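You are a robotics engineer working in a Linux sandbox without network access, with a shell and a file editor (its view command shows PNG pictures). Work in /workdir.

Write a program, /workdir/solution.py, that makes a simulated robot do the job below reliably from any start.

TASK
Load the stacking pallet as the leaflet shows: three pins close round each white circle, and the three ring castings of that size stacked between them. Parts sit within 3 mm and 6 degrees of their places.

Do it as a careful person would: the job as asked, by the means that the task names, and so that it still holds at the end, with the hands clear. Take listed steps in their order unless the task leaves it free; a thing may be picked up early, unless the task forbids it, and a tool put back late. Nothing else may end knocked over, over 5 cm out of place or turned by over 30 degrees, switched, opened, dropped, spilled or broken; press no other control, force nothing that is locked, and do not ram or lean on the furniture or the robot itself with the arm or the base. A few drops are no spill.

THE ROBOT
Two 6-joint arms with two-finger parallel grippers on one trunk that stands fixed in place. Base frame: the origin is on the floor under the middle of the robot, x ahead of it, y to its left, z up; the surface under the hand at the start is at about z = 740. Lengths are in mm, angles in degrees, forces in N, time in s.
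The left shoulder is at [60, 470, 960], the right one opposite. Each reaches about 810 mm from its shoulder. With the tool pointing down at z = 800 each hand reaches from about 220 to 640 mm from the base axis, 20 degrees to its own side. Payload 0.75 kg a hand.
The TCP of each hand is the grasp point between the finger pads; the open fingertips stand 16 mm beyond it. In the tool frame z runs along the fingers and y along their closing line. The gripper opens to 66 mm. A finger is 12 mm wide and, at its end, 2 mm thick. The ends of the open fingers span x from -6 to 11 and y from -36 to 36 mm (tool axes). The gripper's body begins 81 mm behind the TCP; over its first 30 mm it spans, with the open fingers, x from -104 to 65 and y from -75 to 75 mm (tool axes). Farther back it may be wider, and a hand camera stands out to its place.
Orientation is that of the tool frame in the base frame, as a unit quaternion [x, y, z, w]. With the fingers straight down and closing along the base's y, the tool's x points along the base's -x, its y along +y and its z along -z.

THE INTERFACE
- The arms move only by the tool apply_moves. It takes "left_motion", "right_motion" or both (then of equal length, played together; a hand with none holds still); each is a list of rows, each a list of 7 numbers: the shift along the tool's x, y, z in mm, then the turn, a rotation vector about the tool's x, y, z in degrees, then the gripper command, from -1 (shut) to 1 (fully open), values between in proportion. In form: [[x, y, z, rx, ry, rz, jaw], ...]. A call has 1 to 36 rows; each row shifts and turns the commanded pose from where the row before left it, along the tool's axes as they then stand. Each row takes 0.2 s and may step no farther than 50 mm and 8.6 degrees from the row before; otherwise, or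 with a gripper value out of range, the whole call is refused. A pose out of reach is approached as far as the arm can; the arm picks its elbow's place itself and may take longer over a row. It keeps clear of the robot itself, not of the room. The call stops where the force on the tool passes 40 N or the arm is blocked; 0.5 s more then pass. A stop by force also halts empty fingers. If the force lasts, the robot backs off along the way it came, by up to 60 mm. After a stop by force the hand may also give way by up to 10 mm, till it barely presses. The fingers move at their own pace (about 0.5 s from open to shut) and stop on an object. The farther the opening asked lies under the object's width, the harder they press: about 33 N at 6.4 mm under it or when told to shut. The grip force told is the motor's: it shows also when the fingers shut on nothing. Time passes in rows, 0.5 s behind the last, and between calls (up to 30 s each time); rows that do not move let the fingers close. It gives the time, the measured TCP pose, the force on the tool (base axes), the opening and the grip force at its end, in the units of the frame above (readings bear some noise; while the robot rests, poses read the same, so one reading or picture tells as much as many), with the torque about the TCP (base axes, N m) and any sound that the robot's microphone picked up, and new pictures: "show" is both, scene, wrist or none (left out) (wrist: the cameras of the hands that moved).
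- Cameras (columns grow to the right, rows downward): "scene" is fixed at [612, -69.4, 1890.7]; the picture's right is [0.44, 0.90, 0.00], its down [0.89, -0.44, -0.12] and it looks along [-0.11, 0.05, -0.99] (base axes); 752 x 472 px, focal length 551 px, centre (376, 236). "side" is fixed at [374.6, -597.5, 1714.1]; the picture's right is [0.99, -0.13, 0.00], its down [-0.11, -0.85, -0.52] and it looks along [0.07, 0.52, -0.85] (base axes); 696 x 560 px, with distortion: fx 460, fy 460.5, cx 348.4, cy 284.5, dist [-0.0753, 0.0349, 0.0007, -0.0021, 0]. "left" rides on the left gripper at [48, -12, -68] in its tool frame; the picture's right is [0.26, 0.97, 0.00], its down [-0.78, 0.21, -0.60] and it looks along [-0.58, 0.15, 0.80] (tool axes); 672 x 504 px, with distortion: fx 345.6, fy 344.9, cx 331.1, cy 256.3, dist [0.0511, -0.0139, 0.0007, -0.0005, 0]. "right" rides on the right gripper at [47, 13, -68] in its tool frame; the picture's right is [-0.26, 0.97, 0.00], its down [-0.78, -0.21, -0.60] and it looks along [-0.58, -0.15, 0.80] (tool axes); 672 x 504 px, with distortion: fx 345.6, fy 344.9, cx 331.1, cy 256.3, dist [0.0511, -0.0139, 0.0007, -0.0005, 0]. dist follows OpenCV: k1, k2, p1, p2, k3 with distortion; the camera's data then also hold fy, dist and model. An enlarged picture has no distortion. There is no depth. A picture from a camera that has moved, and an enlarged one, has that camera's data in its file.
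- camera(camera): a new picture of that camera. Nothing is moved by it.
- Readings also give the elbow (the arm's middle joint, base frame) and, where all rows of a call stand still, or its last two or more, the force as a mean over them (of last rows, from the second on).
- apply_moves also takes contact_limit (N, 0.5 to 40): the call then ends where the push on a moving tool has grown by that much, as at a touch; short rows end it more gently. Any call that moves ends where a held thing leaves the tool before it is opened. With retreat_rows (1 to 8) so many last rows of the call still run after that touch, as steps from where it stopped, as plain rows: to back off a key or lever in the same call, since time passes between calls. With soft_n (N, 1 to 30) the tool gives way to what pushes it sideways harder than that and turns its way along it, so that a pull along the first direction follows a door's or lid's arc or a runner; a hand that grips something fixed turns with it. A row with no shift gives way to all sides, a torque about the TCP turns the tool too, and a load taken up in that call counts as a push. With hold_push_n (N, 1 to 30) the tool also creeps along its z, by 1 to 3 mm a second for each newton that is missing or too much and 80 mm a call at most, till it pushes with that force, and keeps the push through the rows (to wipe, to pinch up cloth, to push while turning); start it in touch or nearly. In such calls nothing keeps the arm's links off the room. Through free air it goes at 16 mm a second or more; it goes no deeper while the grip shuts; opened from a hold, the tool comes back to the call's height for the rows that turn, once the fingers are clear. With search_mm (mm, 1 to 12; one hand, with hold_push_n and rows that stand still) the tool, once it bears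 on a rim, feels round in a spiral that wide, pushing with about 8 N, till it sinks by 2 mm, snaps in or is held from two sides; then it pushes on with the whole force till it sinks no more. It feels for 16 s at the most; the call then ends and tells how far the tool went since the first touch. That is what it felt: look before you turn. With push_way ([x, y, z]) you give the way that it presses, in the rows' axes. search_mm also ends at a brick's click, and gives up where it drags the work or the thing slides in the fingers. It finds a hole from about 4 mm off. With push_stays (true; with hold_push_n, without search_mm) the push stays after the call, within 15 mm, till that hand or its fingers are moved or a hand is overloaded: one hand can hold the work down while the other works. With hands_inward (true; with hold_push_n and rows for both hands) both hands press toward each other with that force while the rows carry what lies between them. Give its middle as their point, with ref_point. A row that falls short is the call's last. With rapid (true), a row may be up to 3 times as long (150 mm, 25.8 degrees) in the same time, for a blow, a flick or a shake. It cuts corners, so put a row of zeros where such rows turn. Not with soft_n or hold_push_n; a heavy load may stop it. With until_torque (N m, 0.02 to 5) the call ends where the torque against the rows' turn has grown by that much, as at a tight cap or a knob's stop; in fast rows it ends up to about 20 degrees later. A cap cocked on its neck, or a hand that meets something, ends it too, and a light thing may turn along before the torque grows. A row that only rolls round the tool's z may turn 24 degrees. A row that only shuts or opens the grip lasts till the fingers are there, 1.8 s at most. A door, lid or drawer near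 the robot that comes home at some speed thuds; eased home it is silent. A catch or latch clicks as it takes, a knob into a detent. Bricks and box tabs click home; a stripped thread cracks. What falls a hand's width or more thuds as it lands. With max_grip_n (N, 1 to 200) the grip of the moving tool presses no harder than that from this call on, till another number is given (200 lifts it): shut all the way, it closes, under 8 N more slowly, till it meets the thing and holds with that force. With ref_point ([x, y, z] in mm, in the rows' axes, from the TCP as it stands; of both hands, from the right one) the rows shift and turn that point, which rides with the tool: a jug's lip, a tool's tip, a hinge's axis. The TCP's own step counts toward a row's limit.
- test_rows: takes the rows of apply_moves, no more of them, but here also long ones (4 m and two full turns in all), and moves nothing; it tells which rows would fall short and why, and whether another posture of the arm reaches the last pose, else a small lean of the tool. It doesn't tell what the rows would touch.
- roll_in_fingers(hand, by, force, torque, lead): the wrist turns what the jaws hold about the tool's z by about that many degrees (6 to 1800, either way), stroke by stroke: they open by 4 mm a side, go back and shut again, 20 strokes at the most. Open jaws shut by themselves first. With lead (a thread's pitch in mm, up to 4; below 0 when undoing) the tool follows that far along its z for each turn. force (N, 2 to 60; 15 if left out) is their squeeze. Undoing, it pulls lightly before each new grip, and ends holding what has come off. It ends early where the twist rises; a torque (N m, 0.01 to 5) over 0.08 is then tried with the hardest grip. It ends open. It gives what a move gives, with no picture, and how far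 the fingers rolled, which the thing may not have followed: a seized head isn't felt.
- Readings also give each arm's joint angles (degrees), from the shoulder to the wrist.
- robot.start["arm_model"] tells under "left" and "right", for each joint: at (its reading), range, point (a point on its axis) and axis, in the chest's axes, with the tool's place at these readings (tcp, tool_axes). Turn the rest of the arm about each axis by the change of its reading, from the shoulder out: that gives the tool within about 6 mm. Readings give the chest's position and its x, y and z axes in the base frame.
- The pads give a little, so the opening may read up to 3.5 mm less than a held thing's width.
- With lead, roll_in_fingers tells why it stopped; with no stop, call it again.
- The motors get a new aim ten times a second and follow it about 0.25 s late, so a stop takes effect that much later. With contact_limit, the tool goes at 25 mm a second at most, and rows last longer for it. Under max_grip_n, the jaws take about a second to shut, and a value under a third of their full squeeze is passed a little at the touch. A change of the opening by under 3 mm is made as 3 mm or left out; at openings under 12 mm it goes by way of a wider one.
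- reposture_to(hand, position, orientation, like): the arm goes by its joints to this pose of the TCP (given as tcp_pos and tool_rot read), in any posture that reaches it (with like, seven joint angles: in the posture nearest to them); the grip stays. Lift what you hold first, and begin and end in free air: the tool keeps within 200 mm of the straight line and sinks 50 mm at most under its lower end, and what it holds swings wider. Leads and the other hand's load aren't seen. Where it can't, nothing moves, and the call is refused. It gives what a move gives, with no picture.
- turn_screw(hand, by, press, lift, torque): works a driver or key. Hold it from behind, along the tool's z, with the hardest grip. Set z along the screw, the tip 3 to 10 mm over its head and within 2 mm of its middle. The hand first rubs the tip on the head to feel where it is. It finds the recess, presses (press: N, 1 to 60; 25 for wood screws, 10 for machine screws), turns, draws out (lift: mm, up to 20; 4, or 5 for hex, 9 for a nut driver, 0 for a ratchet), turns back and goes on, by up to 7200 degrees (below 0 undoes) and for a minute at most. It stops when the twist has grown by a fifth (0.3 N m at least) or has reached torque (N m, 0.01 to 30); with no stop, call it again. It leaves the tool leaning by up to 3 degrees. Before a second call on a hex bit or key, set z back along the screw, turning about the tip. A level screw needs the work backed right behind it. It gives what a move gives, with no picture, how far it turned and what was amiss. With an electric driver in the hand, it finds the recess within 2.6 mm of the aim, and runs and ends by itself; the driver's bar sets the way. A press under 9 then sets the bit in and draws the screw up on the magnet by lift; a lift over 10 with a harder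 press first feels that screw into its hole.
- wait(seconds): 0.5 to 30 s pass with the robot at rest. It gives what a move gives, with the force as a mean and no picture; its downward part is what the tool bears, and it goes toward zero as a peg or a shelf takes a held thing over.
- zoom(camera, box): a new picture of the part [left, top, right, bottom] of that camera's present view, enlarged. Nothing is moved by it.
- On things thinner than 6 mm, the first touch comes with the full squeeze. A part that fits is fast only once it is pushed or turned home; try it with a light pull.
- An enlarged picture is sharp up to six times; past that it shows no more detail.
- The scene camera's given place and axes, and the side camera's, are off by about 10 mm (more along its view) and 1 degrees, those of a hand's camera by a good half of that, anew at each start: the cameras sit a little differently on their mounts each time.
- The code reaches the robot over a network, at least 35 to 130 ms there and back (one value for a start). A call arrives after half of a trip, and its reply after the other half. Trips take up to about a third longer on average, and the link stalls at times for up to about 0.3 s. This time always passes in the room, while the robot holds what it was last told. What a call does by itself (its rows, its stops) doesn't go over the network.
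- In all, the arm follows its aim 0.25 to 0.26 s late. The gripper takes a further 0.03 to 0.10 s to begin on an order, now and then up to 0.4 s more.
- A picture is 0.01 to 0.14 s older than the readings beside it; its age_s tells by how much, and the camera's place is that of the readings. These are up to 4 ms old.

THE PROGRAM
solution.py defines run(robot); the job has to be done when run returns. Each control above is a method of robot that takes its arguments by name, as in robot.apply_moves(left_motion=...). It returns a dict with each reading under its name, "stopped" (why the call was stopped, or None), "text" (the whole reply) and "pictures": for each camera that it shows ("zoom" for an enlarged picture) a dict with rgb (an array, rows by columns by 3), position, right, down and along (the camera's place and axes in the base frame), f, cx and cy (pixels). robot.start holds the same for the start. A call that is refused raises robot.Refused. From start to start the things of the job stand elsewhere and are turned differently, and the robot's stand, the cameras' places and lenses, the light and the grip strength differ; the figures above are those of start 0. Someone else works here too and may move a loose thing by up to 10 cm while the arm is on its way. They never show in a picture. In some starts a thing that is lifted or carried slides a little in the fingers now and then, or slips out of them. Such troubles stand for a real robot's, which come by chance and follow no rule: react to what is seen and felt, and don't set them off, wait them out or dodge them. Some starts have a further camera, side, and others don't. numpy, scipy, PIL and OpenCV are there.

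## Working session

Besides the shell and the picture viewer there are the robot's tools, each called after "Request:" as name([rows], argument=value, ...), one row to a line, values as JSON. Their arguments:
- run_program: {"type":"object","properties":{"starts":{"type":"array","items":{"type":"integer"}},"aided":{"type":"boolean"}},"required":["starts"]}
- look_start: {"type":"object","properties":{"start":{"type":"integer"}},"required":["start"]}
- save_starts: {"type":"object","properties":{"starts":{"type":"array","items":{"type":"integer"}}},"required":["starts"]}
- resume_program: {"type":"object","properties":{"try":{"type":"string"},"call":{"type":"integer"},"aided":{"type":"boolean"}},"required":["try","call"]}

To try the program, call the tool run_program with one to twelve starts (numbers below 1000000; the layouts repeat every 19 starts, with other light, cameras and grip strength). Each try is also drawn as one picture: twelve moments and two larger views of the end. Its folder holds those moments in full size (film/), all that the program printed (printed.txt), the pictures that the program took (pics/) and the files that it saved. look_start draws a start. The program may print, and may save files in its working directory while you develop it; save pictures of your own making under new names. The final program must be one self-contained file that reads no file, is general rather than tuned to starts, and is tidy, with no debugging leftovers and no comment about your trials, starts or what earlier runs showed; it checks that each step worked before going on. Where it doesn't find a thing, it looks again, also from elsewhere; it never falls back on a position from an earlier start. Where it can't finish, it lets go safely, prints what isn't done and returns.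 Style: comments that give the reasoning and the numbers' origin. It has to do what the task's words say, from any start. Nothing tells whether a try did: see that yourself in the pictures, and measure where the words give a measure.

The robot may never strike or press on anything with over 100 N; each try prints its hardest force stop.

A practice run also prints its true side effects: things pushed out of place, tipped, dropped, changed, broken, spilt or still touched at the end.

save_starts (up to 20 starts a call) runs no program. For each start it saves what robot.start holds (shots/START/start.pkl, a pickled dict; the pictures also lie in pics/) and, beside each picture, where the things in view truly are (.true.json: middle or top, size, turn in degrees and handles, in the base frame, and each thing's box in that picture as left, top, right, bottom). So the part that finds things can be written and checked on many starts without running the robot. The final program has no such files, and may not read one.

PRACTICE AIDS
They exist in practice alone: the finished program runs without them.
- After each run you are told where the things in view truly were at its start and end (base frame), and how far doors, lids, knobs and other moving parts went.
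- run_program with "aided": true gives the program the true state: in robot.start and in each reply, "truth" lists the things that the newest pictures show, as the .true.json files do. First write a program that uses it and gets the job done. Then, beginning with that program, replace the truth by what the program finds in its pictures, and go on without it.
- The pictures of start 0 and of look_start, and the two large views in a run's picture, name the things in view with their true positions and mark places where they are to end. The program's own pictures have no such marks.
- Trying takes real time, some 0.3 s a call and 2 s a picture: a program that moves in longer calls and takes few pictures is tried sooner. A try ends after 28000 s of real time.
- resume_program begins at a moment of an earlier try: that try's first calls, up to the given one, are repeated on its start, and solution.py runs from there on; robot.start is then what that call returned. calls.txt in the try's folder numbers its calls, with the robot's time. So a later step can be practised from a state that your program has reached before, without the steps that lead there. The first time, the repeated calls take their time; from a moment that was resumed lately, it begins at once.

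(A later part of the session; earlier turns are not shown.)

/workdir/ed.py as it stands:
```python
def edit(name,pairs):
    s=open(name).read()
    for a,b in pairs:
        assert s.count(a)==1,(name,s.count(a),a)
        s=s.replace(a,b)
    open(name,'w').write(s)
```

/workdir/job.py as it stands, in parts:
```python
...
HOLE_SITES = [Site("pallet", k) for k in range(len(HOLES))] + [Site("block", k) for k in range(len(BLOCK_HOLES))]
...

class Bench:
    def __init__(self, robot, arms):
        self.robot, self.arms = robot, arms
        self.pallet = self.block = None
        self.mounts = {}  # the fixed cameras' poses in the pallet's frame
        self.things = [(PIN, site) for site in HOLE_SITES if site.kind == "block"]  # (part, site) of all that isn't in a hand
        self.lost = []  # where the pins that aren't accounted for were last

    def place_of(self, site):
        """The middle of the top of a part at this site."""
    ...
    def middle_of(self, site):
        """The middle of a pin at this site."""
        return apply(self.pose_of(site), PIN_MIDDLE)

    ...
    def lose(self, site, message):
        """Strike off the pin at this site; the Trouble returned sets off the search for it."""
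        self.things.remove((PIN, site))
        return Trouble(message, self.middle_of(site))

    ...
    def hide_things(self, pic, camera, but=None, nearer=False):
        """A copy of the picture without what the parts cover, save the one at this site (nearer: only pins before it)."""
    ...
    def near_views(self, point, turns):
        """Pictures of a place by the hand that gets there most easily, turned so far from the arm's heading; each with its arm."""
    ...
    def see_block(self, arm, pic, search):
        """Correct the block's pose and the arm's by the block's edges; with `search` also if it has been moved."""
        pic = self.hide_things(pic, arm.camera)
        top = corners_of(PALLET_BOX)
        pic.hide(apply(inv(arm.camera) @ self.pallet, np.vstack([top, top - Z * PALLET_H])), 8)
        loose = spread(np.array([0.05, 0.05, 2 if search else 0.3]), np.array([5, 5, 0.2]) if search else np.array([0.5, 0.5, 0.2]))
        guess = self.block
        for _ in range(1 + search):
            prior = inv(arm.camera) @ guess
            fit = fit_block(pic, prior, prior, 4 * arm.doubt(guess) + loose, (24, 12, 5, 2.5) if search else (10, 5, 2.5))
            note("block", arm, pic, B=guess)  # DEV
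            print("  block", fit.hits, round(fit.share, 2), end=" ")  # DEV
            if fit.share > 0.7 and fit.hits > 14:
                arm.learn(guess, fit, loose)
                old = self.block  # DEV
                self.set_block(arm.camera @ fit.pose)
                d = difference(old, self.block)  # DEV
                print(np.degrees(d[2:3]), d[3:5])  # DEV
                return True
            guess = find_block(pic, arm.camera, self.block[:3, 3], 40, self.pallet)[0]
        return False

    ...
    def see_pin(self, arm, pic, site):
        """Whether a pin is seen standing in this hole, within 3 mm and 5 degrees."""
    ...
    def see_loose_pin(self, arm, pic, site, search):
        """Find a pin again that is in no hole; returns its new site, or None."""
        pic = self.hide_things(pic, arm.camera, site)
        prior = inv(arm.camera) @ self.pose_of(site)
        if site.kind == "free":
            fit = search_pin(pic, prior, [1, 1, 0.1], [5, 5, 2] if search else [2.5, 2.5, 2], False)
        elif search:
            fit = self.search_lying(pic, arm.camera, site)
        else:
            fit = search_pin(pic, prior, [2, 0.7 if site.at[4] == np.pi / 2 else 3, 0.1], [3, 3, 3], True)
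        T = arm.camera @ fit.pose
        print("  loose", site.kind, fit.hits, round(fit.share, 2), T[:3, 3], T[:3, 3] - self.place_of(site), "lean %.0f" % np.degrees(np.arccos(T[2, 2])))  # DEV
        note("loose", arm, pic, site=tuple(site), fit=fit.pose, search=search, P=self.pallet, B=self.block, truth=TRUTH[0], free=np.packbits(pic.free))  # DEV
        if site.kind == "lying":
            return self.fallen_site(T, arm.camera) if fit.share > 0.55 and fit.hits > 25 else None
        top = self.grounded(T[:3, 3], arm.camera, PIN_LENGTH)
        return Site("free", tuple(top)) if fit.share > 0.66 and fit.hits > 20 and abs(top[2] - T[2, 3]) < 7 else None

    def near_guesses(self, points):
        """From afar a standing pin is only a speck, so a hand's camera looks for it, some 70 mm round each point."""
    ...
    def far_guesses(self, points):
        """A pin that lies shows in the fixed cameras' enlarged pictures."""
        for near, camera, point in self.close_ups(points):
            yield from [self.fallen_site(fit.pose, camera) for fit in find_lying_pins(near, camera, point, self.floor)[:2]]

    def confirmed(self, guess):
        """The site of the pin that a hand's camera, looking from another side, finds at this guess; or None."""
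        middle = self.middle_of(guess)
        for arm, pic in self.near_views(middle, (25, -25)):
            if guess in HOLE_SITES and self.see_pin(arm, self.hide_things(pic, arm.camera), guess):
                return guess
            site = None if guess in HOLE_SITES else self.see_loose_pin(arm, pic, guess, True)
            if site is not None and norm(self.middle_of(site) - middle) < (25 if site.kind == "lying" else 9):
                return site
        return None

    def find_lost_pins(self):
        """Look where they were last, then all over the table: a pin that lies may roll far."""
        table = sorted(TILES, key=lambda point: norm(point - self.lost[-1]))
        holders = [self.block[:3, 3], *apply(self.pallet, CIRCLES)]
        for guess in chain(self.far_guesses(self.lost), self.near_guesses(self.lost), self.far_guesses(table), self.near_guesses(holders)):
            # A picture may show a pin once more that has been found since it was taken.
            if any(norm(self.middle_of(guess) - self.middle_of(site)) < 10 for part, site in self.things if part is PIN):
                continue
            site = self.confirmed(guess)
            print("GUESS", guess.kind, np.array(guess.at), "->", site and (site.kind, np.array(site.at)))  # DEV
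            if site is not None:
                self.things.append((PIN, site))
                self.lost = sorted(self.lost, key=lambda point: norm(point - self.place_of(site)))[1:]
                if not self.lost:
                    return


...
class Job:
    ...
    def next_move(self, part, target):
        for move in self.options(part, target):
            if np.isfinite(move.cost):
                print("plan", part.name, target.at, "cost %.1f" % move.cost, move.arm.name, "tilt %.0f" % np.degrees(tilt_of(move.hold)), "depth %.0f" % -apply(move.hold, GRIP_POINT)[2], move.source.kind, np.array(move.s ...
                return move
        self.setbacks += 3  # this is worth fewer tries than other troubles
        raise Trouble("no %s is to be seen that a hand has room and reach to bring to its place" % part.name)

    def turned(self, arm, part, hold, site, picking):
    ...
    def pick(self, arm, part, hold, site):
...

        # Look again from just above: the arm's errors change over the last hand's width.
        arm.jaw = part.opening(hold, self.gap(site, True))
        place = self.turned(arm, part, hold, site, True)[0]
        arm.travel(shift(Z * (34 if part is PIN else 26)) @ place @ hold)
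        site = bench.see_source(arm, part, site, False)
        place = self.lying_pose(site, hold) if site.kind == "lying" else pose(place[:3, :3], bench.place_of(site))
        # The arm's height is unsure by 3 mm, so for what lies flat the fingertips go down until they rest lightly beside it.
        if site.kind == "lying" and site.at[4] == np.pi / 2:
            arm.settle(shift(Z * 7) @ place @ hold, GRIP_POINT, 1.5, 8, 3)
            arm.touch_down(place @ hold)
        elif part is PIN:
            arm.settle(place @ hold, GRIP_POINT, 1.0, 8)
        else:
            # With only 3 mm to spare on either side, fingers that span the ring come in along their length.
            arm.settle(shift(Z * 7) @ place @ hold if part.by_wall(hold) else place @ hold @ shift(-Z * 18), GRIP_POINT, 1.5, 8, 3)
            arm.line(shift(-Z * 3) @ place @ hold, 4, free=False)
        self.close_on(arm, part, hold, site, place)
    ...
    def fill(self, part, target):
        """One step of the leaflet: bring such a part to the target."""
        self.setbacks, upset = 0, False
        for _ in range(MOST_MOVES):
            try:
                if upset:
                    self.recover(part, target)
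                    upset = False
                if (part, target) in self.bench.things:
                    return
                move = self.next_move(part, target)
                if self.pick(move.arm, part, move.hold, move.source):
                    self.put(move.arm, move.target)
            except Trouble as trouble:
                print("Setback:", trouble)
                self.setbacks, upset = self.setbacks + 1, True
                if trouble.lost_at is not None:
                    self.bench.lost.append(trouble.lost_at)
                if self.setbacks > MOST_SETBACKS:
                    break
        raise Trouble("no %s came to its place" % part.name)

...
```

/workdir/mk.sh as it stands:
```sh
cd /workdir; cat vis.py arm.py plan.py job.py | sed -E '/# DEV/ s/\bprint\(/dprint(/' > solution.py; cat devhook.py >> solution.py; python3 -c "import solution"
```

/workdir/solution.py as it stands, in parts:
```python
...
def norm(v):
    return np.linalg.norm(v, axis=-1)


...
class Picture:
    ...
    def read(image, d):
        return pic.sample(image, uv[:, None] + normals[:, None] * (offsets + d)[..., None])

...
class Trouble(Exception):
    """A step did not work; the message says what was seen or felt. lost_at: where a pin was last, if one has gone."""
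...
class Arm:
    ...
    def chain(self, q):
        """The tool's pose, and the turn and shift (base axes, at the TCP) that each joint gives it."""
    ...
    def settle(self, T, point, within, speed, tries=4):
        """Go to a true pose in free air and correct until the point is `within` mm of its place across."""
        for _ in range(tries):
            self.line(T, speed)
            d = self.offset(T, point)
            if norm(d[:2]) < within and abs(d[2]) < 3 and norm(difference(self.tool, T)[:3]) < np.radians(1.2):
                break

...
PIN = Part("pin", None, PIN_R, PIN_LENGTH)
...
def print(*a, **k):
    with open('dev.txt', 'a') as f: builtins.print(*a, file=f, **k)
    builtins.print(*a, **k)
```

```bash
cd /workdir && python3 - <<'E'
from ed import edit
edit('job.py',[
("""            if fit.share > 0.7 and fit.hits > 14:""","""            if fit.share > 0.7 and fit.hits > 8:"""),
("""        for guess in chain(self.far_guesses(self.lost), self.near_guesses(self.lost), self.far_guesses(table), self.near_guesses(holders)):""",
 """        for guess in chain(self.near_guesses(self.lost), self.far_guesses(self.lost + table), self.near_guesses(holders)):"""),
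("""        middle = self.middle_of(guess)
        for arm, pic in self.near_views(middle, (25, -25)):
            if guess in HOLE_SITES and self.see_pin(arm, self.hide_things(pic, arm.camera), guess):
                return guess
            site = None if guess in HOLE_SITES else self.see_loose_pin(arm, pic, guess, True)
            if site is not None and norm(self.middle_of(site) - middle) < (25 if site.kind == "lying" else 9):
                return site
        return None
""","""        middle, before = self.middle_of(guess), None
        for arm, pic in self.near_views(middle, (25, -25)):
            if guess in HOLE_SITES and self.see_pin(arm, self.hide_things(pic, arm.camera), guess):
                return guess
            site = None if guess in HOLE_SITES else self.see_loose_pin(arm, pic, guess, True)
            if site is not None and norm(self.middle_of(site) - middle) < (25 if site.kind == "lying" else 9):
                # In a single view, much looks like a pin that leans: two views must agree on where its top is.
                if site.kind == "free" or lies_flat(site) or before and norm(self.place_of(site) - self.place_of(before)) < 8:
                    return site
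                before = site
        return None
"""),
("""class Bench:
""","""def lies_flat(site):
    return site.kind == "lying" and site.at[4] == np.pi / 2


class Bench:
"""),
("""[2, 0.7 if site.at[4] == np.pi / 2 else 3, 0.1]""","""[2, 0.7 if lies_flat(site) else 3, 0.1]"""),
("""        if site.kind == "lying" and site.at[4] == np.pi / 2:
            arm.settle(""","""        if lies_flat(site):
            arm.settle("""),
("""        self.setbacks += 3  # this is worth fewer tries than other troubles
        raise Trouble("no %s is to be seen that a hand has room and reach to bring to its place" % part.name)
""","""        self.setbacks += 2  # this is worth fewer tries than other troubles
        message = "no %s is to be seen that a hand has room and reach to bring to its place" % part.name
        # A fallen pin may have been seen wrongly, or have rolled on since.
        fallen = [site for thing, site in self.bench.things if thing is PIN and site not in HOLE_SITES]
        raise self.bench.lose(fallen[0], message) if fallen else Trouble(message)
"""),
("""            except Trouble as trouble:
                print("Setback:", trouble)
                self.setbacks, upset = self.setbacks + 1, True
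                if trouble.lost_at is not None:
""","""            except (Trouble, ValueError, cv2.error) as trouble:  # the latter two: a picture with nothing in it to fit
                print("Setback:", trouble)
                if not isinstance(trouble, Trouble): import traceback; print("NOT A TROUBLE", traceback.format_exc())  # DEV
                self.setbacks, upset = self.setbacks + 1, True
                if getattr(trouble, "lost_at", None) is not None:
"""),
])
E
sh mk.sh; grep -n "^DROPS" solution.py; cat > cov.py <<'E'
import glob,re,ast,dis,types
seen=set()
for f in glob.glob('runs/*/lines.txt'): seen|=set(open(f).read().split('\n'))
src=open('solution.py').read(); L=src.split('\n')
def lines(code,top=True):
    s=set() if top else {l for _,_,l in code.co_lines() if l and l!=code.co_firstlineno}
    for c in code.co_consts:
        if isinstance(c,types.CodeType): s|=lines(c, not c.co_flags&1)
    return s
end=next(i for i,l in enumerate(L) if l.startswith('import pickle'))
for n in sorted(lines(compile(src,'s','exec'))):
    t=L[n-1].strip()
    if n<end and t not in seen and 'DEV' not in t and not t.startswith('"""'): print(n,t[:130])
E
python3 cov.py
```

```text
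2283:DROPS = {'pin': 0, 'ring': 0, 'stack': 0, 'lean': 0}
261 return outline[0], uv, normals, np.zeros(0)
1012 except self.robot.Refused:
1013 cut = True
1033 except self.robot.Refused as e:
1066 raise Trouble("the %s arm was stopped on its way" % self.name)
1173 R = tool_axes(0, tilt)
1174 return pose(R, [0, 0, -depth] - R @ GRIP_POINT)
1184 self.name, self.size, self.radius, self.height = name, size, radius, height
1185 self.bore = 0.0 if size is None else BORE_R[size]
1186 self.mass = 7.2e-6 * np.pi * (radius ** 2 - self.bore ** 2) * height  # kg, of iron
1187 rim = around(radius, np.arange(16) * 22.5)
1188 self.hull = np.vstack([rim, rim - Z * height])
1190 self.pieces = [self.hull * [1.15, 1.15, 1]] if size is None else [
1191 np.vstack([around(r, [a, a + 20]) - Z * z for r in (self.bore - 1, radius + 1.5) for z in (0, height)]) for a in range(0, 360, 20)
1192 self.holds = []
1193 for tilt in TILTS:
1194 R, cost = tool_axes(0, tilt), 1.5 * (1 - np.cos(tilt))  # other things alike, an upright hand is better
1195 if size is None:
1197 self.holds += [(pin_hold(tilt, 26), cost), (pin_hold(tilt, 20), cost + 0.7)]
1201 if height * np.tan(tilt + 0.2) < self.bore:
1203 corner = [8 * np.tan(tilt) - 5 * np.cos(2 * tilt), side * (radius + self.bore) / 2, 0.5 - height]
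1204 self.holds.append((pose(R, corner - R @ FINGER_CORNER), cost))
1206 if 2 * radius < MAX_OPENING - 5 and tilt > np.radians(25):
1207 self.holds += [(pose(R, [x, 0, 0.5 - height] - R @ FINGER_CORNER), cost + extra) for x, extra in ((-1, 1), (-10, 4))]
1348 return site.kind == "lying" and site.at[4] == np.pi / 2
1492 raise Trouble("the pallet is not to be seen")
1512 raise Trouble("the block with the pins is not to be seen")
1545 raise Trouble("the %s hand's camera does not find its fingers and the pallet" % arm.name)
1600 if fit.share > 0.7 and fit.hits > 8:
1719 self.things.append((part, site))
1765 fit = search_pin(pic, prior, [2, 0.7 if lies_flat(site) else 3, 0.1], [3, 3, 3], True)
1796 middle, before = self.middle_of(guess), None
1803 if site.kind == "free" or lies_flat(site) or before and norm(self.place_of(site) - self.place_of(before)) < 8:
1805 before = site
1812 for guess in chain(self.near_guesses(self.lost), self.far_guesses(self.lost + table), self.near_guesses(holders)):
1930 self.setbacks += 2  # this is worth fewer tries than other troubles
1931 message = "no %s is to be seen that a hand has room and reach to bring to its place" % part.name
1933 fallen = [site for thing, site in self.bench.things if thing is PIN and site not in HOLE_SITES]
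1934 raise self.bench.lose(fallen[0], message) if fallen else Trouble(message)
1940 raise Trouble("the %s hand has no room or reach for the %s" % (arm.name, part.name))
1963 if lies_flat(site):
1964 arm.settle(shift(Z * 7) @ place @ hold, GRIP_POINT, 1.5, 8, 3)
1965 arm.touch_down(place @ hold)
1979 arm.line(shift(-Z * 3) @ gripped, 4, free=False)
1981 raise Trouble("the %s sticks" % part.name)
2039 return False  # it touched too early: it has slid in the fingers, or stands on something
2099 if bench.count(part) > 3:
2100 bench.things.remove((part, site))
2101 raise Trouble("the %s is not between its pins" % part.name)
2112 print("Not done: a %s lies %.1f mm from its place" % (part.name, norm(off)))
2160 arm.line(shift(Z * up) @ place @ arm.hold, 6)
2163 raise Trouble("the %s does not go into its place" % part.name)
2168 raise self.bench.lose(site, "the pin does not stand in its hole")
2172 ground, here = self.bench.ground(), arm.tool[:3, 3]
2173 rests = {site: 0.0 for site in self.rests(arm.part)}
2174 if arm.part is PIN:
2175 for extra, sites in zip((3.0, 6.0), self.mat_rests(here)):
2176 rests.update(dict.fromkeys(sites, extra))
2177 for site in rests:
2178 rests[site] += self.stance(arm, ground, arm.part, arm.hold, site, False, 1.45).cost
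2179 site = min(rests, key=rests.get)
2181 self.put(arm, site)
2188 self.unload(arm)
2198 bench.things.append((part, target))
2199 self.true_up(bench.near_views(bench.place_of(target), (0, 40, -40)), part, target)
2214 except (Trouble, ValueError, cv2.error) as trouble:  # the latter two: a picture with nothing in it to fit
2218 if getattr(trouble, "lost_at", None) is not None:
2234 start = arm.tool
2235 for depth in np.arange(8, arm.lowest(start) - TABLE_Z + 24, 8):
2236 arm.line(shift(-Z * depth) @ start, 4, free=False)
2237 if arm.tool[2, 3] - start[2, 3] + depth > 8:
2239 arm.let_go(arm.part.opening(arm.hold, RELEASE_GAP))
2247 action(arm)
```

Request:
run_program(starts=[43,44,45,46,47,48,49,50,51,52,53,54])

```text
start 43: the program ran to its end; ended at 1431 s after 655 calls; force stops 0; side effects: none; picture: runs/030_start43/film.png
truly, at the start (base frame, mm): locating pin middle [385.0, -123.0, 781.0], turned -85.0 degrees; locating pin middle [389.0, -167.0, 781.0], turned -85.0 degrees; locating pin middle [392.0, -211.0, 781.0], turned -85.0 degrees; locating pin middle [429.0, -119.0, 781.0], turned -85.0 degrees; locating pin middle [432.0, -163.0, 781.0], turned -85.0 degrees; locating pin middle [436.0, -207.0, 781.0], turned -85.0 degrees; locating pin middle [472.0, -115.0, 781.0], turned -85.0 degrees; locating pin middle [476.0, -159.0, 781.0], turned -85.0 degrees; locating pin middle [480.0, -203.0, 781.0], turned -85.0 degrees; large ring casting middle [432.0, 291.0, 748.0], turned -80.0 degrees; large ring casting middle [620.0, 443.0, 748.0], turned -55.0 degrees; large ring casting middle [442.0, -368.0, 748.0], turned -22.0 degrees; medium ring casting middle [422.0, 426.0, 748.0], turned 62.0 degrees; medium ring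 casting middle [584.0, 295.0, 748.0], turned -61.0 degrees; medium ring casting middle [602.0, -352.0, 748.0], turned 136.0 degrees; small ring casting middle [777.0, 485.0, 748.0], turned -164.0 degrees
truly, at the end (base frame, mm): locating pin middle [620.0, 162.0, 784.0], turned -95.0 degrees; locating pin middle [615.0, 44.0, 784.0], turned -56.0 degrees; locating pin middle [551.0, -32.0, 784.0], turned -34.0 degrees; locating pin middle [545.0, 206.0, 784.0], turned 0.0 degrees; locating pin middle [548.0, 82.0, 784.0], turned -18.0 degrees; locating pin middle [551.0, -98.0, 784.0], turned -139.0 degrees; locating pin middle [545.0, 118.0, 784.0], turned -26.0 degrees; locating pin middle [548.0, 5.0, 784.0], turned -26.0 degrees; locating pin middle [609.0, -65.0, 784.0], turned -138.0 degrees; large ring casting middle [571.0, 163.0, 788.0], turned -175.0 degrees; large ring casting middle [571.0, 163.0, 772.0], turned -118.0 degrees; large ring casting middle [570.0, 163.0, 804.0], turned 22.0 degrees; medium ring casting middle [570.0, 42.0, 788.0], turned -40.0 degrees; medium ring casting middle [570.0, 44.0, 772.0], turned -56.0 degrees; medium ring casting middle [567.0, 44.0, 804.0], turned 101.0 degrees; small ring casting middle [571.0, -66.0, 804.0], turned 34.0 degrees
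RETRY
RETRY
RETRY
RETRY
RETRY
Setback: the medium ring does not go into its place
unload free [405.  50. 756.]
Setback: the right hand has no room or reach for the small ring
unload free [405.  50. 756.]
END 18

start 44: the program ran to its end; ended at 1252 s after 576 calls; force stops 0; side effects: none; picture: runs/030_start44/film.png
truly, at the start (base frame, mm): locating pin middle [357.0, -230.0, 781.0], turned -92.0 degrees; locating pin middle [356.0, -274.0, 781.0], turned -92.0 degrees; locating pin middle [355.0, -318.0, 781.0], turned -92.0 degrees; locating pin middle [401.0, -231.0, 781.0], turned -92.0 degrees; locating pin middle [400.0, -275.0, 781.0], turned -92.0 degrees; locating pin middle [399.0, -319.0, 781.0], turned -92.0 degrees; locating pin middle [445.0, -232.0, 781.0], turned -92.0 degrees; locating pin middle [444.0, -276.0, 781.0], turned -92.0 degrees; locating pin middle [443.0, -320.0, 781.0], turned -92.0 degrees; large ring casting middle [394.0, 152.0, 748.0], turned -64.0 degrees; large ring casting middle [576.0, 432.0, 748.0], turned -65.0 degrees; large ring casting middle [423.0, -435.0, 748.0], turned 77.0 degrees; medium ring casting middle [449.0, 295.0, 748.0], turned -78.0 degrees; medium ring casting middle [571.0, 300.0, 748.0], turned 155.0 degrees; medium ring casting middle [568.0, -412.0, 748.0], turned -23.0 degrees; small ring casting middle [730.0, 366.0, 748.0], turned -27.0 degrees
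truly, at the end (base frame, mm): locating pin middle [570.0, 112.0, 784.0], turned 27.0 degrees; locating pin middle [498.0, -44.0, 784.0], turned -13.0 degrees; locating pin middle [501.0, -82.0, 784.0], turned -2.0 degrees; locating pin middle [495.0, 155.0, 784.0], turned -56.0 degrees; locating pin middle [559.0, -115.0, 784.0], turned -26.0 degrees; locating pin middle [501.0, -148.0, 784.0], turned -135.0 degrees; locating pin middle [495.0, 69.0, 784.0], turned -17.0 degrees; locating pin middle [564.0, -6.0, 784.0], turned -132.0 degrees; locating pin middle [498.0, 33.0, 784.0], turned -119.0 degrees; large ring casting middle [521.0, 112.0, 788.0], turned -129.0 degrees; large ring casting middle [520.0, 112.0, 772.0], turned -135.0 degrees; large ring casting middle [521.0, 112.0, 804.0], turned 151.0 degrees; medium ring casting middle [520.0, -5.0, 804.0], turned 180.0 degrees; medium ring casting middle [520.0, -6.0, 788.0], turned 67.0 degrees; medium ring casting middle [520.0, -7.0, 772.0], turned 89.0 degrees; small ring casting middle [520.0, -114.0, 788.0], turned -2.0 degrees
CUT right stopped in row 4 (right hand): the held thing left the tool; the commanded pose is now the [] 0.0 [ 357.  -223.4  884.9]
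Setback: the pin slipped out of the right hand
GUESS block 2 -> ('block', array(2))
RECENTRE small ring (2, 0) [-2.2 -1.2 -0. ] cost 1.0
END 18

start 45: the program ran to its end; ended at 1207 s after 579 calls; force stops 0; side effects: none; picture: runs/030_start45/film.png
truly, at the start (base frame, mm): locating pin middle [424.0, -244.0, 781.0], turned -123.0 degrees; locating pin middle [400.0, -281.0, 781.0], turned -123.0 degrees; locating pin middle [376.0, -318.0, 781.0], turned -123.0 degrees; locating pin middle [461.0, -268.0, 781.0], turned -123.0 degrees; locating pin middle [437.0, -305.0, 781.0], turned -123.0 degrees; locating pin middle [413.0, -342.0, 781.0], turned -123.0 degrees; locating pin middle [498.0, -291.0, 781.0], turned -123.0 degrees; locating pin middle [474.0, -328.0, 781.0], turned -123.0 degrees; locating pin middle [450.0, -366.0, 781.0], turned -123.0 degrees; large ring casting middle [410.0, 176.0, 748.0], turned -111.0 degrees; large ring casting middle [579.0, 355.0, 748.0], turned -46.0 degrees; large ring casting middle [449.0, -465.0, 748.0], turned 7.0 degrees; medium ring casting middle [455.0, 375.0, 748.0], turned -102.0 degrees; medium ring casting middle [555.0, 198.0, 748.0], turned -44.0 degrees; medium ring casting middle [597.0, -458.0, 748.0], turned -20.0 degrees; small ring casting middle [749.0, 341.0, 748.0], turned -112.0 degrees
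truly, at the end (base frame, mm): locating pin middle [501.0, -132.0, 784.0], turned -144.0 degrees; locating pin middle [501.0, -198.0, 784.0], turned -127.0 degrees; locating pin middle [558.0, -165.0, 784.0], turned 173.0 degrees; locating pin middle [498.0, -94.0, 784.0], turned -61.0 degrees; locating pin middle [498.0, -18.0, 784.0], turned -160.0 degrees; locating pin middle [495.0, 106.0, 784.0], turned 133.0 degrees; locating pin middle [565.0, -56.0, 784.0], turned -170.0 degrees; locating pin middle [495.0, 18.0, 784.0], turned -153.0 degrees; locating pin middle [570.0, 62.0, 784.0], turned -158.0 degrees; large ring casting middle [520.0, 64.0, 788.0], turned 164.0 degrees; large ring casting middle [522.0, 63.0, 772.0], turned -9.0 degrees; large ring casting middle [520.0, 62.0, 804.0], turned 33.0 degrees; medium ring casting middle [521.0, -56.0, 788.0], turned -162.0 degrees; medium ring casting middle [522.0, -55.0, 804.0], turned 9.0 degrees; medium ring casting middle [520.0, -56.0, 772.0], turned 72.0 degrees; small ring casting middle [521.0, -165.0, 804.0], turned -130.0 degrees
RECENTRE large ring (0, 0) [ 1.1 -2.  -0. ] cost 1.4
RECENTRE large ring (0, 0) [ 1.6 -1.8 -0. ] cost 1.4
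Setback: the large ring is not where it was
END 18

start 46: the program ran to its end; ended at 1164 s after 552 calls; force stops 0; side effects: none; picture: runs/030_start46/film.png
truly, at the start (base frame, mm): locating pin middle [337.0, -213.0, 781.0], turned -63.0 degrees; locating pin middle [357.0, -253.0, 781.0], turned -63.0 degrees; locating pin middle [377.0, -292.0, 781.0], turned -63.0 degrees; locating pin middle [376.0, -193.0, 781.0], turned -63.0 degrees; locating pin middle [396.0, -232.0, 781.0], turned -63.0 degrees; locating pin middle [416.0, -272.0, 781.0], turned -63.0 degrees; locating pin middle [415.0, -173.0, 781.0], turned -63.0 degrees; locating pin middle [435.0, -212.0, 781.0], turned -63.0 degrees; locating pin middle [455.0, -251.0, 781.0], turned -63.0 degrees; large ring casting middle [352.0, 166.0, 748.0], turned -173.0 degrees; large ring casting middle [577.0, 427.0, 748.0], turned -44.0 degrees; large ring casting middle [438.0, -430.0, 748.0], turned 6.0 degrees; medium ring casting middle [330.0, 353.0, 748.0], turned -60.0 degrees; medium ring casting middle [501.0, 217.0, 748.0], turned -73.0 degrees; medium ring casting middle [662.0, -398.0, 748.0], turned -10.0 degrees; small ring casting middle [704.0, 414.0, 748.0], turned -64.0 degrees
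truly, at the end (base frame, mm): locating pin middle [570.0, 112.0, 784.0], turned 4.0 degrees; locating pin middle [498.0, 32.0, 784.0], turned -6.0 degrees; locating pin middle [501.0, -82.0, 784.0], turned 9.0 degrees; locating pin middle [495.0, 156.0, 784.0], turned -36.0 degrees; locating pin middle [498.0, -44.0, 784.0], turned 6.0 degrees; locating pin middle [501.0, -148.0, 784.0], turned -56.0 degrees; locating pin middle [495.0, 69.0, 784.0], turned -8.0 degrees; locating pin middle [559.0, -115.0, 784.0], turned -4.0 degrees; locating pin middle [564.0, -6.0, 784.0], turned -137.0 degrees; large ring casting middle [522.0, 112.0, 788.0], turned -91.0 degrees; large ring casting middle [520.0, 112.0, 772.0], turned -111.0 degrees; large ring casting middle [520.0, 112.0, 804.0], turned 76.0 degrees; medium ring casting middle [520.0, -6.0, 804.0], turned -117.0 degrees; medium ring casting middle [520.0, -6.0, 788.0], turned -53.0 degrees; medium ring casting middle [522.0, -7.0, 772.0], turned 19.0 degrees; small ring casting middle [520.0, -116.0, 788.0], turned -98.0 degrees
RETRY
Setback: the small ring is not where it was
END 18

start 47: the program ran to its end; ended at 1078 s after 507 calls; force stops 0; side effects: none; picture: runs/030_start47/film.png
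truly, at the start (base frame, mm): locating pin middle [318.0, -164.0, 781.0], turned -67.0 degrees; locating pin middle [336.0, -204.0, 781.0], turned -67.0 degrees; locating pin middle [353.0, -245.0, 781.0], turned -67.0 degrees; locating pin middle [359.0, -147.0, 781.0], turned -67.0 degrees; locating pin middle [376.0, -187.0, 781.0], turned -67.0 degrees; locating pin middle [394.0, -227.0, 781.0], turned -67.0 degrees; locating pin middle [399.0, -129.0, 781.0], turned -67.0 degrees; locating pin middle [417.0, -170.0, 781.0], turned -67.0 degrees; locating pin middle [434.0, -210.0, 781.0], turned -67.0 degrees; large ring casting middle [408.0, 264.0, 748.0], turned -116.0 degrees; large ring casting middle [575.0, 414.0, 748.0], turned -17.0 degrees; large ring casting middle [384.0, -369.0, 748.0], turned 12.0 degrees; medium ring casting middle [347.0, 390.0, 748.0], turned -100.0 degrees; medium ring casting middle [535.0, 245.0, 748.0], turned -20.0 degrees; medium ring casting middle [646.0, -385.0, 748.0], turned -123.0 degrees; small ring casting middle [714.0, 420.0, 748.0], turned -74.0 degrees
truly, at the end (base frame, mm): locating pin middle [495.0, 69.0, 784.0], turned 27.0 degrees; locating pin middle [564.0, -6.0, 784.0], turned -25.0 degrees; locating pin middle [559.0, -115.0, 784.0], turned -9.0 degrees; locating pin middle [495.0, 156.0, 784.0], turned -70.0 degrees; locating pin middle [498.0, 33.0, 784.0], turned -9.0 degrees; locating pin middle [501.0, -81.0, 784.0], turned -2.0 degrees; locating pin middle [570.0, 112.0, 784.0], turned -61.0 degrees; locating pin middle [498.0, -44.0, 784.0], turned -15.0 degrees; locating pin middle [501.0, -148.0, 784.0], turned -74.0 degrees; large ring casting middle [520.0, 112.0, 788.0], turned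 -38.0 degrees; large ring casting middle [521.0, 111.0, 772.0], turned -87.0 degrees; large ring casting middle [519.0, 113.0, 804.0], turned 71.0 degrees; medium ring casting middle [519.0, -6.0, 804.0], turned 19.0 degrees; medium ring casting middle [520.0, -7.0, 788.0], turned -3.0 degrees; medium ring casting middle [520.0, -6.0, 772.0], turned -49.0 degrees; small ring casting middle [521.0, -115.0, 804.0], turned -104.0 degrees
RETRY
END 18

start 48: the program ran to its end; ended at 1233 s after 573 calls; force stops 0; side effects: none; picture: runs/030_start48/film.png
truly, at the start (base frame, mm): locating pin middle [372.0, -185.0, 781.0], turned -84.0 degrees; locating pin middle [376.0, -229.0, 781.0], turned -84.0 degrees; locating pin middle [380.0, -273.0, 781.0], turned -84.0 degrees; locating pin middle [416.0, -181.0, 781.0], turned -84.0 degrees; locating pin middle [420.0, -225.0, 781.0], turned -84.0 degrees; locating pin middle [424.0, -269.0, 781.0], turned -84.0 degrees; locating pin middle [459.0, -177.0, 781.0], turned -84.0 degrees; locating pin middle [464.0, -221.0, 781.0], turned -84.0 degrees; locating pin middle [468.0, -264.0, 781.0], turned -84.0 degrees; large ring casting middle [408.0, 283.0, 748.0], turned -59.0 degrees; large ring casting middle [577.0, 464.0, 748.0], turned -51.0 degrees; large ring casting middle [470.0, -404.0, 748.0], turned -8.0 degrees; medium ring casting middle [345.0, 435.0, 748.0], turned -70.0 degrees; medium ring casting middle [534.0, 277.0, 748.0], turned -79.0 degrees; medium ring casting middle [593.0, -343.0, 748.0], turned 18.0 degrees; small ring casting middle [730.0, 465.0, 748.0], turned -84.0 degrees
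truly, at the end (base frame, mm): locating pin middle [570.0, 162.0, 784.0], turned -3.0 degrees; locating pin middle [564.0, 44.0, 784.0], turned -1.0 degrees; locating pin middle [558.0, -65.0, 784.0], turned -17.0 degrees; locating pin middle [495.0, 205.0, 784.0], turned -19.0 degrees; locating pin middle [498.0, 82.0, 784.0], turned -46.0 degrees; locating pin middle [501.0, -32.0, 784.0], turned -4.0 degrees; locating pin middle [495.0, 118.0, 784.0], turned 1.0 degrees; locating pin middle [498.0, 6.0, 784.0], turned -16.0 degrees; locating pin middle [501.0, -98.0, 784.0], turned -26.0 degrees; large ring casting middle [520.0, 160.0, 788.0], turned -119.0 degrees; large ring casting middle [521.0, 162.0, 772.0], turned -76.0 degrees; large ring casting middle [521.0, 162.0, 804.0], turned 80.0 degrees; medium ring casting middle [520.0, 44.0, 788.0], turned 153.0 degrees; medium ring casting middle [521.0, 45.0, 772.0], turned -31.0 degrees; medium ring casting middle [521.0, 43.0, 804.0], turned -14.0 degrees; small ring casting middle [520.0, -64.0, 788.0], turned -38.0 degrees
RETRY
END 18

start 49: the program ran to its end; ended at 1091 s after 524 calls; force stops 0; side effects: none; picture: runs/030_start49/film.png
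truly, at the start (base frame, mm): locating pin middle [298.0, -151.0, 781.0], turned -67.0 degrees; locating pin middle [316.0, -192.0, 781.0], turned -67.0 degrees; locating pin middle [333.0, -232.0, 781.0], turned -67.0 degrees; locating pin middle [339.0, -134.0, 781.0], turned -67.0 degrees; locating pin middle [356.0, -174.0, 781.0], turned -67.0 degrees; locating pin middle [374.0, -215.0, 781.0], turned -67.0 degrees; locating pin middle [379.0, -117.0, 781.0], turned -67.0 degrees; locating pin middle [397.0, -157.0, 781.0], turned -67.0 degrees; locating pin middle [414.0, -197.0, 781.0], turned -67.0 degrees; large ring casting middle [381.0, 191.0, 748.0], turned -97.0 degrees; large ring casting middle [583.0, 422.0, 748.0], turned -44.0 degrees; large ring casting middle [459.0, -334.0, 748.0], turned 19.0 degrees; medium ring casting middle [388.0, 355.0, 748.0], turned -80.0 degrees; medium ring casting middle [527.0, 272.0, 748.0], turned -68.0 degrees; medium ring casting middle [693.0, -387.0, 748.0], turned -23.0 degrees; small ring casting middle [735.0, 369.0, 748.0], turned -130.0 degrees
truly, at the end (base frame, mm): locating pin middle [495.0, 68.0, 784.0], turned 23.0 degrees; locating pin middle [498.0, -44.0, 784.0], turned -15.0 degrees; locating pin middle [501.0, -82.0, 784.0], turned 4.0 degrees; locating pin middle [495.0, 156.0, 784.0], turned -63.0 degrees; locating pin middle [559.0, -115.0, 784.0], turned -17.0 degrees; locating pin middle [501.0, -148.0, 784.0], turned -65.0 degrees; locating pin middle [570.0, 112.0, 784.0], turned -52.0 degrees; locating pin middle [498.0, 33.0, 784.0], turned -129.0 degrees; locating pin middle [564.0, -6.0, 784.0], turned -126.0 degrees; large ring casting middle [520.0, 112.0, 788.0],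 turned -180.0 degrees; large ring casting middle [521.0, 113.0, 772.0], turned -108.0 degrees; large ring casting middle [521.0, 111.0, 804.0], turned 105.0 degrees; medium ring casting middle [521.0, -6.0, 804.0], turned -45.0 degrees; medium ring casting middle [521.0, -5.0, 772.0], turned -38.0 degrees; medium ring casting middle [519.0, -5.0, 788.0], turned 3.0 degrees; small ring casting middle [521.0, -114.0, 788.0], turned -108.0 degrees
CUT right stopped in row 6 (right hand): the held thing left the tool; the commanded pose is now the [] 0.0 [ 470.9 -367.2  783.8]
Setback: the large ring slipped out of the right hand
RETRY
Setback: the small ring is not where it was
RECENTRE small ring (2, 2) [-2.  -1.3  0. ] cost 0.1
END 18

start 50: the program ran to its end; ended at 1091 s after 517 calls; force stops 0; side effects: none; picture: runs/030_start50/film.png
truly, at the start (base frame, mm): locating pin middle [322.0, -189.0, 781.0], turned -52.0 degrees; locating pin middle [349.0, -224.0, 781.0], turned -52.0 degrees; locating pin middle [376.0, -259.0, 781.0], turned -52.0 degrees; locating pin middle [356.0, -162.0, 781.0], turned -52.0 degrees; locating pin middle [383.0, -197.0, 781.0], turned -52.0 degrees; locating pin middle [410.0, -232.0, 781.0], turned -52.0 degrees; locating pin middle [391.0, -135.0, 781.0], turned -52.0 degrees; locating pin middle [418.0, -170.0, 781.0], turned -52.0 degrees; locating pin middle [445.0, -205.0, 781.0], turned -52.0 degrees; large ring casting middle [379.0, 192.0, 748.0], turned -81.0 degrees; large ring casting middle [579.0, 420.0, 748.0], turned 11.0 degrees; large ring casting middle [373.0, -394.0, 748.0], turned -8.0 degrees; medium ring casting middle [330.0, 325.0, 748.0], turned -116.0 degrees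; medium ring casting middle [592.0, 244.0, 748.0], turned -165.0 degrees; medium ring casting middle [607.0, -391.0, 748.0], turned -38.0 degrees; small ring casting middle [762.0, 381.0, 748.0], turned -85.0 degrees
truly, at the end (base frame, mm): locating pin middle [495.0, 68.0, 784.0], turned 12.0 degrees; locating pin middle [559.0, -115.0, 784.0], turned -116.0 degrees; locating pin middle [498.0, 32.0, 784.0], turned -85.0 degrees; locating pin middle [495.0, 155.0, 784.0], turned -63.0 degrees; locating pin middle [501.0, -82.0, 784.0], turned -100.0 degrees; locating pin middle [498.0, -44.0, 784.0], turned -100.0 degrees; locating pin middle [570.0, 112.0, 784.0], turned 16.0 degrees; locating pin middle [501.0, -148.0, 784.0], turned -59.0 degrees; locating pin middle [564.0, -6.0, 784.0], turned -125.0 degrees; large ring casting middle [520.0, 112.0, 788.0], turned -160.0 degrees; large ring casting middle [521.0, 113.0, 772.0], turned -55.0 degrees; large ring casting middle [520.0, 112.0, 804.0], turned 9.0 degrees; medium ring casting middle [519.0, -5.0, 804.0], turned -12.0 degrees; medium ring casting middle [519.0, -6.0, 788.0], turned -163.0 degrees; medium ring casting middle [520.0, -6.0, 772.0], turned 53.0 degrees; small ring casting middle [520.0, -116.0, 804.0], turned 109.0 degrees
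END 18

start 51: the program ran to its end; ended at 1048 s after 500 calls; force stops 0; side effects: none; picture: runs/030_start51/film.png
truly, at the start (base frame, mm): locating pin middle [337.0, -141.0, 781.0], turned -100.0 degrees; locating pin middle [329.0, -185.0, 781.0], turned -100.0 degrees; locating pin middle [321.0, -228.0, 781.0], turned -100.0 degrees; locating pin middle [380.0, -149.0, 781.0], turned -100.0 degrees; locating pin middle [372.0, -193.0, 781.0], turned -100.0 degrees; locating pin middle [364.0, -236.0, 781.0], turned -100.0 degrees; locating pin middle [423.0, -157.0, 781.0], turned -100.0 degrees; locating pin middle [415.0, -201.0, 781.0], turned -100.0 degrees; locating pin middle [407.0, -244.0, 781.0], turned -100.0 degrees; large ring casting middle [359.0, 229.0, 748.0], turned -73.0 degrees; large ring casting middle [578.0, 399.0, 748.0], turned -47.0 degrees; large ring casting middle [389.0, -411.0, 748.0], turned -26.0 degrees; medium ring casting middle [407.0, 367.0, 748.0], turned -59.0 degrees; medium ring casting middle [553.0, 216.0, 748.0], turned -80.0 degrees; medium ring casting middle [571.0, -414.0, 748.0], turned 8.0 degrees; small ring casting middle [742.0, 373.0, 748.0], turned -76.0 degrees
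truly, at the end (base frame, mm): locating pin middle [571.0, 112.0, 784.0], turned -53.0 degrees; locating pin middle [495.0, 68.0, 784.0], turned -44.0 degrees; locating pin middle [501.0, -148.0, 784.0], turned -80.0 degrees; locating pin middle [495.0, 155.0, 784.0], turned -130.0 degrees; locating pin middle [501.0, -82.0, 784.0], turned -32.0 degrees; locating pin middle [558.0, -115.0, 784.0], turned -178.0 degrees; locating pin middle [564.0, -6.0, 784.0], turned -27.0 degrees; locating pin middle [498.0, 32.0, 784.0], turned -33.0 degrees; locating pin middle [498.0, -44.0, 784.0], turned -27.0 degrees; large ring casting middle [521.0, 112.0, 788.0], turned 21.0 degrees; large ring casting middle [521.0, 112.0, 772.0], turned -117.0 degrees; large ring casting middle [521.0, 112.0, 804.0], turned 147.0 degrees; medium ring casting middle [521.0, -5.0, 804.0], turned -19.0 degrees; medium ring casting middle [520.0, -6.0, 788.0], turned -59.0 degrees; medium ring casting middle [520.0, -6.0, 772.0], turned 121.0 degrees; small ring casting middle [518.0, -115.0, 788.0], turned -156.0 degrees
RECENTRE small ring (2, 0) [-3.  -0.7 -0. ] cost 0.8
END 18

start 52: the program ran to its end; ended at 1192 s after 573 calls; force stops 0; side effects: none; picture: runs/030_start52/film.png
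truly, at the start (base frame, mm): locating pin middle [390.0, -203.0, 781.0], turned -107.0 degrees; locating pin middle [377.0, -245.0, 781.0], turned -107.0 degrees; locating pin middle [365.0, -287.0, 781.0], turned -107.0 degrees; locating pin middle [432.0, -215.0, 781.0], turned -107.0 degrees; locating pin middle [419.0, -257.0, 781.0], turned -107.0 degrees; locating pin middle [407.0, -300.0, 781.0], turned -107.0 degrees; locating pin middle [474.0, -228.0, 781.0], turned -107.0 degrees; locating pin middle [462.0, -270.0, 781.0], turned -107.0 degrees; locating pin middle [449.0, -312.0, 781.0], turned -107.0 degrees; large ring casting middle [337.0, 224.0, 748.0], turned -71.0 degrees; large ring casting middle [574.0, 407.0, 748.0], turned -60.0 degrees; large ring casting middle [474.0, -405.0, 748.0], turned -11.0 degrees; medium ring casting middle [362.0, 360.0, 748.0], turned -94.0 degrees; medium ring casting middle [464.0, 300.0, 748.0], turned -89.0 degrees; medium ring casting middle [651.0, -413.0, 748.0], turned -25.0 degrees; small ring casting middle [709.0, 377.0, 748.0], turned -115.0 degrees
truly, at the end (base frame, mm): locating pin middle [501.0, -82.0, 784.0], turned -152.0 degrees; locating pin middle [501.0, -148.0, 784.0], turned -136.0 degrees; locating pin middle [558.0, -115.0, 784.0], turned -162.0 degrees; locating pin middle [565.0, -6.0, 784.0], turned -57.0 degrees; locating pin middle [498.0, 33.0, 784.0], turned -144.0 degrees; locating pin middle [498.0, -44.0, 784.0], turned -30.0 degrees; locating pin middle [495.0, 68.0, 784.0], turned -155.0 degrees; locating pin middle [495.0, 156.0, 784.0], turned -124.0 degrees; locating pin middle [570.0, 112.0, 784.0], turned -116.0 degrees; large ring casting middle [521.0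, 112.0, 788.0], turned 6.0 degrees; large ring casting middle [520.0, 113.0, 772.0], turned -130.0 degrees; large ring casting middle [520.0, 112.0, 804.0], turned 100.0 degrees; medium ring casting middle [520.0, -5.0, 804.0], turned -118.0 degrees; medium ring casting middle [520.0, -5.0, 788.0], turned 175.0 degrees; medium ring casting middle [520.0, -7.0, 772.0], turned 53.0 degrees; small ring casting middle [521.0, -116.0, 804.0], turned -160.0 degrees
RECENTRE small ring (2, 2) [-2.1 -0.9 -0. ] cost 0.1
END 18

start 53: the program ran to its end; ended at 1139 s after 543 calls; force stops 0; side effects: none; picture: runs/030_start53/film.png
truly, at the start (base frame, mm): locating pin middle [351.0, -233.0, 781.0], turned -83.0 degrees; locating pin middle [356.0, -276.0, 781.0], turned -83.0 degrees; locating pin middle [361.0, -320.0, 781.0], turned -83.0 degrees; locating pin middle [394.0, -227.0, 781.0], turned -83.0 degrees; locating pin middle [400.0, -271.0, 781.0], turned -83.0 degrees; locating pin middle [405.0, -315.0, 781.0], turned -83.0 degrees; locating pin middle [438.0, -222.0, 781.0], turned -83.0 degrees; locating pin middle [443.0, -266.0, 781.0], turned -83.0 degrees; locating pin middle [449.0, -309.0, 781.0], turned -83.0 degrees; large ring casting middle [379.0, 215.0, 748.0], turned 148.0 degrees; large ring casting middle [579.0, 393.0, 748.0], turned -55.0 degrees; large ring casting middle [450.0, -420.0, 748.0], turned 1.0 degrees; medium ring casting middle [429.0, 406.0, 748.0], turned 100.0 degrees; medium ring casting middle [566.0, 229.0, 748.0], turned -39.0 degrees; medium ring casting middle [585.0, -407.0, 748.0], turned 4.0 degrees; small ring casting middle [686.0, 382.0, 748.0], turned -93.0 degrees
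truly, at the end (base frame, mm): locating pin middle [570.0, 112.0, 784.0], turned -4.0 degrees; locating pin middle [498.0, -45.0, 784.0], turned -12.0 degrees; locating pin middle [501.0, -82.0, 784.0], turned 4.0 degrees; locating pin middle [495.0, 155.0, 784.0], turned 33.0 degrees; locating pin middle [558.0, -115.0, 784.0], turned -141.0 degrees; locating pin middle [501.0, -148.0, 784.0], turned -113.0 degrees; locating pin middle [495.0, 69.0, 784.0], turned -21.0 degrees; locating pin middle [565.0, -6.0, 784.0], turned -134.0 degrees; locating pin middle [498.0, 33.0, 784.0], turned -119.0 degrees; large ring casting middle [521.0, 112.0, 788.0], turned 62.0 degrees; large ring casting middle [520.0, 111.0, 772.0], turned -120.0 degrees; large ring casting middle [520.0, 111.0, 804.0], turned 58.0 degrees; medium ring casting middle [521.0, -5.0, 804.0], turned 137.0 degrees; medium ring casting middle [519.0, -5.0, 788.0], turned -27.0 degrees; medium ring casting middle [520.0, -7.0, 772.0], turned 112.0 degrees; small ring casting middle [520.0, -114.0, 788.0], turned -101.0 degrees
RETRY
END 18

start 54: the program ran to its end; ended at 1193 s after 560 calls; force stops 0; side effects: none; picture: runs/030_start54/film.png
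truly, at the start (base frame, mm): locating pin middle [396.0, -203.0, 781.0], turned -94.0 degrees; locating pin middle [393.0, -247.0, 781.0], turned -94.0 degrees; locating pin middle [390.0, -291.0, 781.0], turned -94.0 degrees; locating pin middle [440.0, -207.0, 781.0], turned -94.0 degrees; locating pin middle [437.0, -250.0, 781.0], turned -94.0 degrees; locating pin middle [434.0, -294.0, 781.0], turned -94.0 degrees; locating pin middle [484.0, -210.0, 781.0], turned -94.0 degrees; locating pin middle [481.0, -254.0, 781.0], turned -94.0 degrees; locating pin middle [478.0, -298.0, 781.0], turned -94.0 degrees; large ring casting middle [371.0, 196.0, 748.0], turned -86.0 degrees; large ring casting middle [587.0, 384.0, 748.0], turned -26.0 degrees; large ring casting middle [433.0, -440.0, 748.0], turned -28.0 degrees; medium ring casting middle [431.0, 420.0, 748.0], turned -114.0 degrees; medium ring casting middle [467.0, 301.0, 748.0], turned -82.0 degrees; medium ring casting middle [611.0, -434.0, 748.0], turned -46.0 degrees; small ring casting middle [701.0, 423.0, 748.0], turned -84.0 degrees
truly, at the end (base frame, mm): locating pin middle [570.0, 112.0, 784.0], turned -37.0 degrees; locating pin middle [498.0, 32.0, 784.0], turned -22.0 degrees; locating pin middle [501.0, -82.0, 784.0], turned -9.0 degrees; locating pin middle [495.0, 155.0, 784.0], turned -30.0 degrees; locating pin middle [498.0, -44.0, 784.0], turned -20.0 degrees; locating pin middle [501.0, -148.0, 784.0], turned -80.0 degrees; locating pin middle [495.0, 68.0, 784.0], turned -17.0 degrees; locating pin middle [559.0, -115.0, 784.0], turned -34.0 degrees; locating pin middle [564.0, -6.0, 784.0], turned -130.0 degrees; large ring casting middle [521.0, 112.0, 788.0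], turned -4.0 degrees; large ring casting middle [521.0, 113.0, 772.0], turned -87.0 degrees; large ring casting middle [520.0, 112.0, 804.0], turned 67.0 degrees; medium ring casting middle [519.0, -5.0, 804.0], turned 132.0 degrees; medium ring casting middle [518.0, -7.0, 788.0], turned -179.0 degrees; medium ring casting middle [520.0, -5.0, 772.0], turned 55.0 degrees; small ring casting middle [521.0, -116.0, 804.0], turned -105.0 degrees
RECENTRE small ring (2, 0) [ 0.9 -1.8 -0. ] cost 0.9
END 18
```

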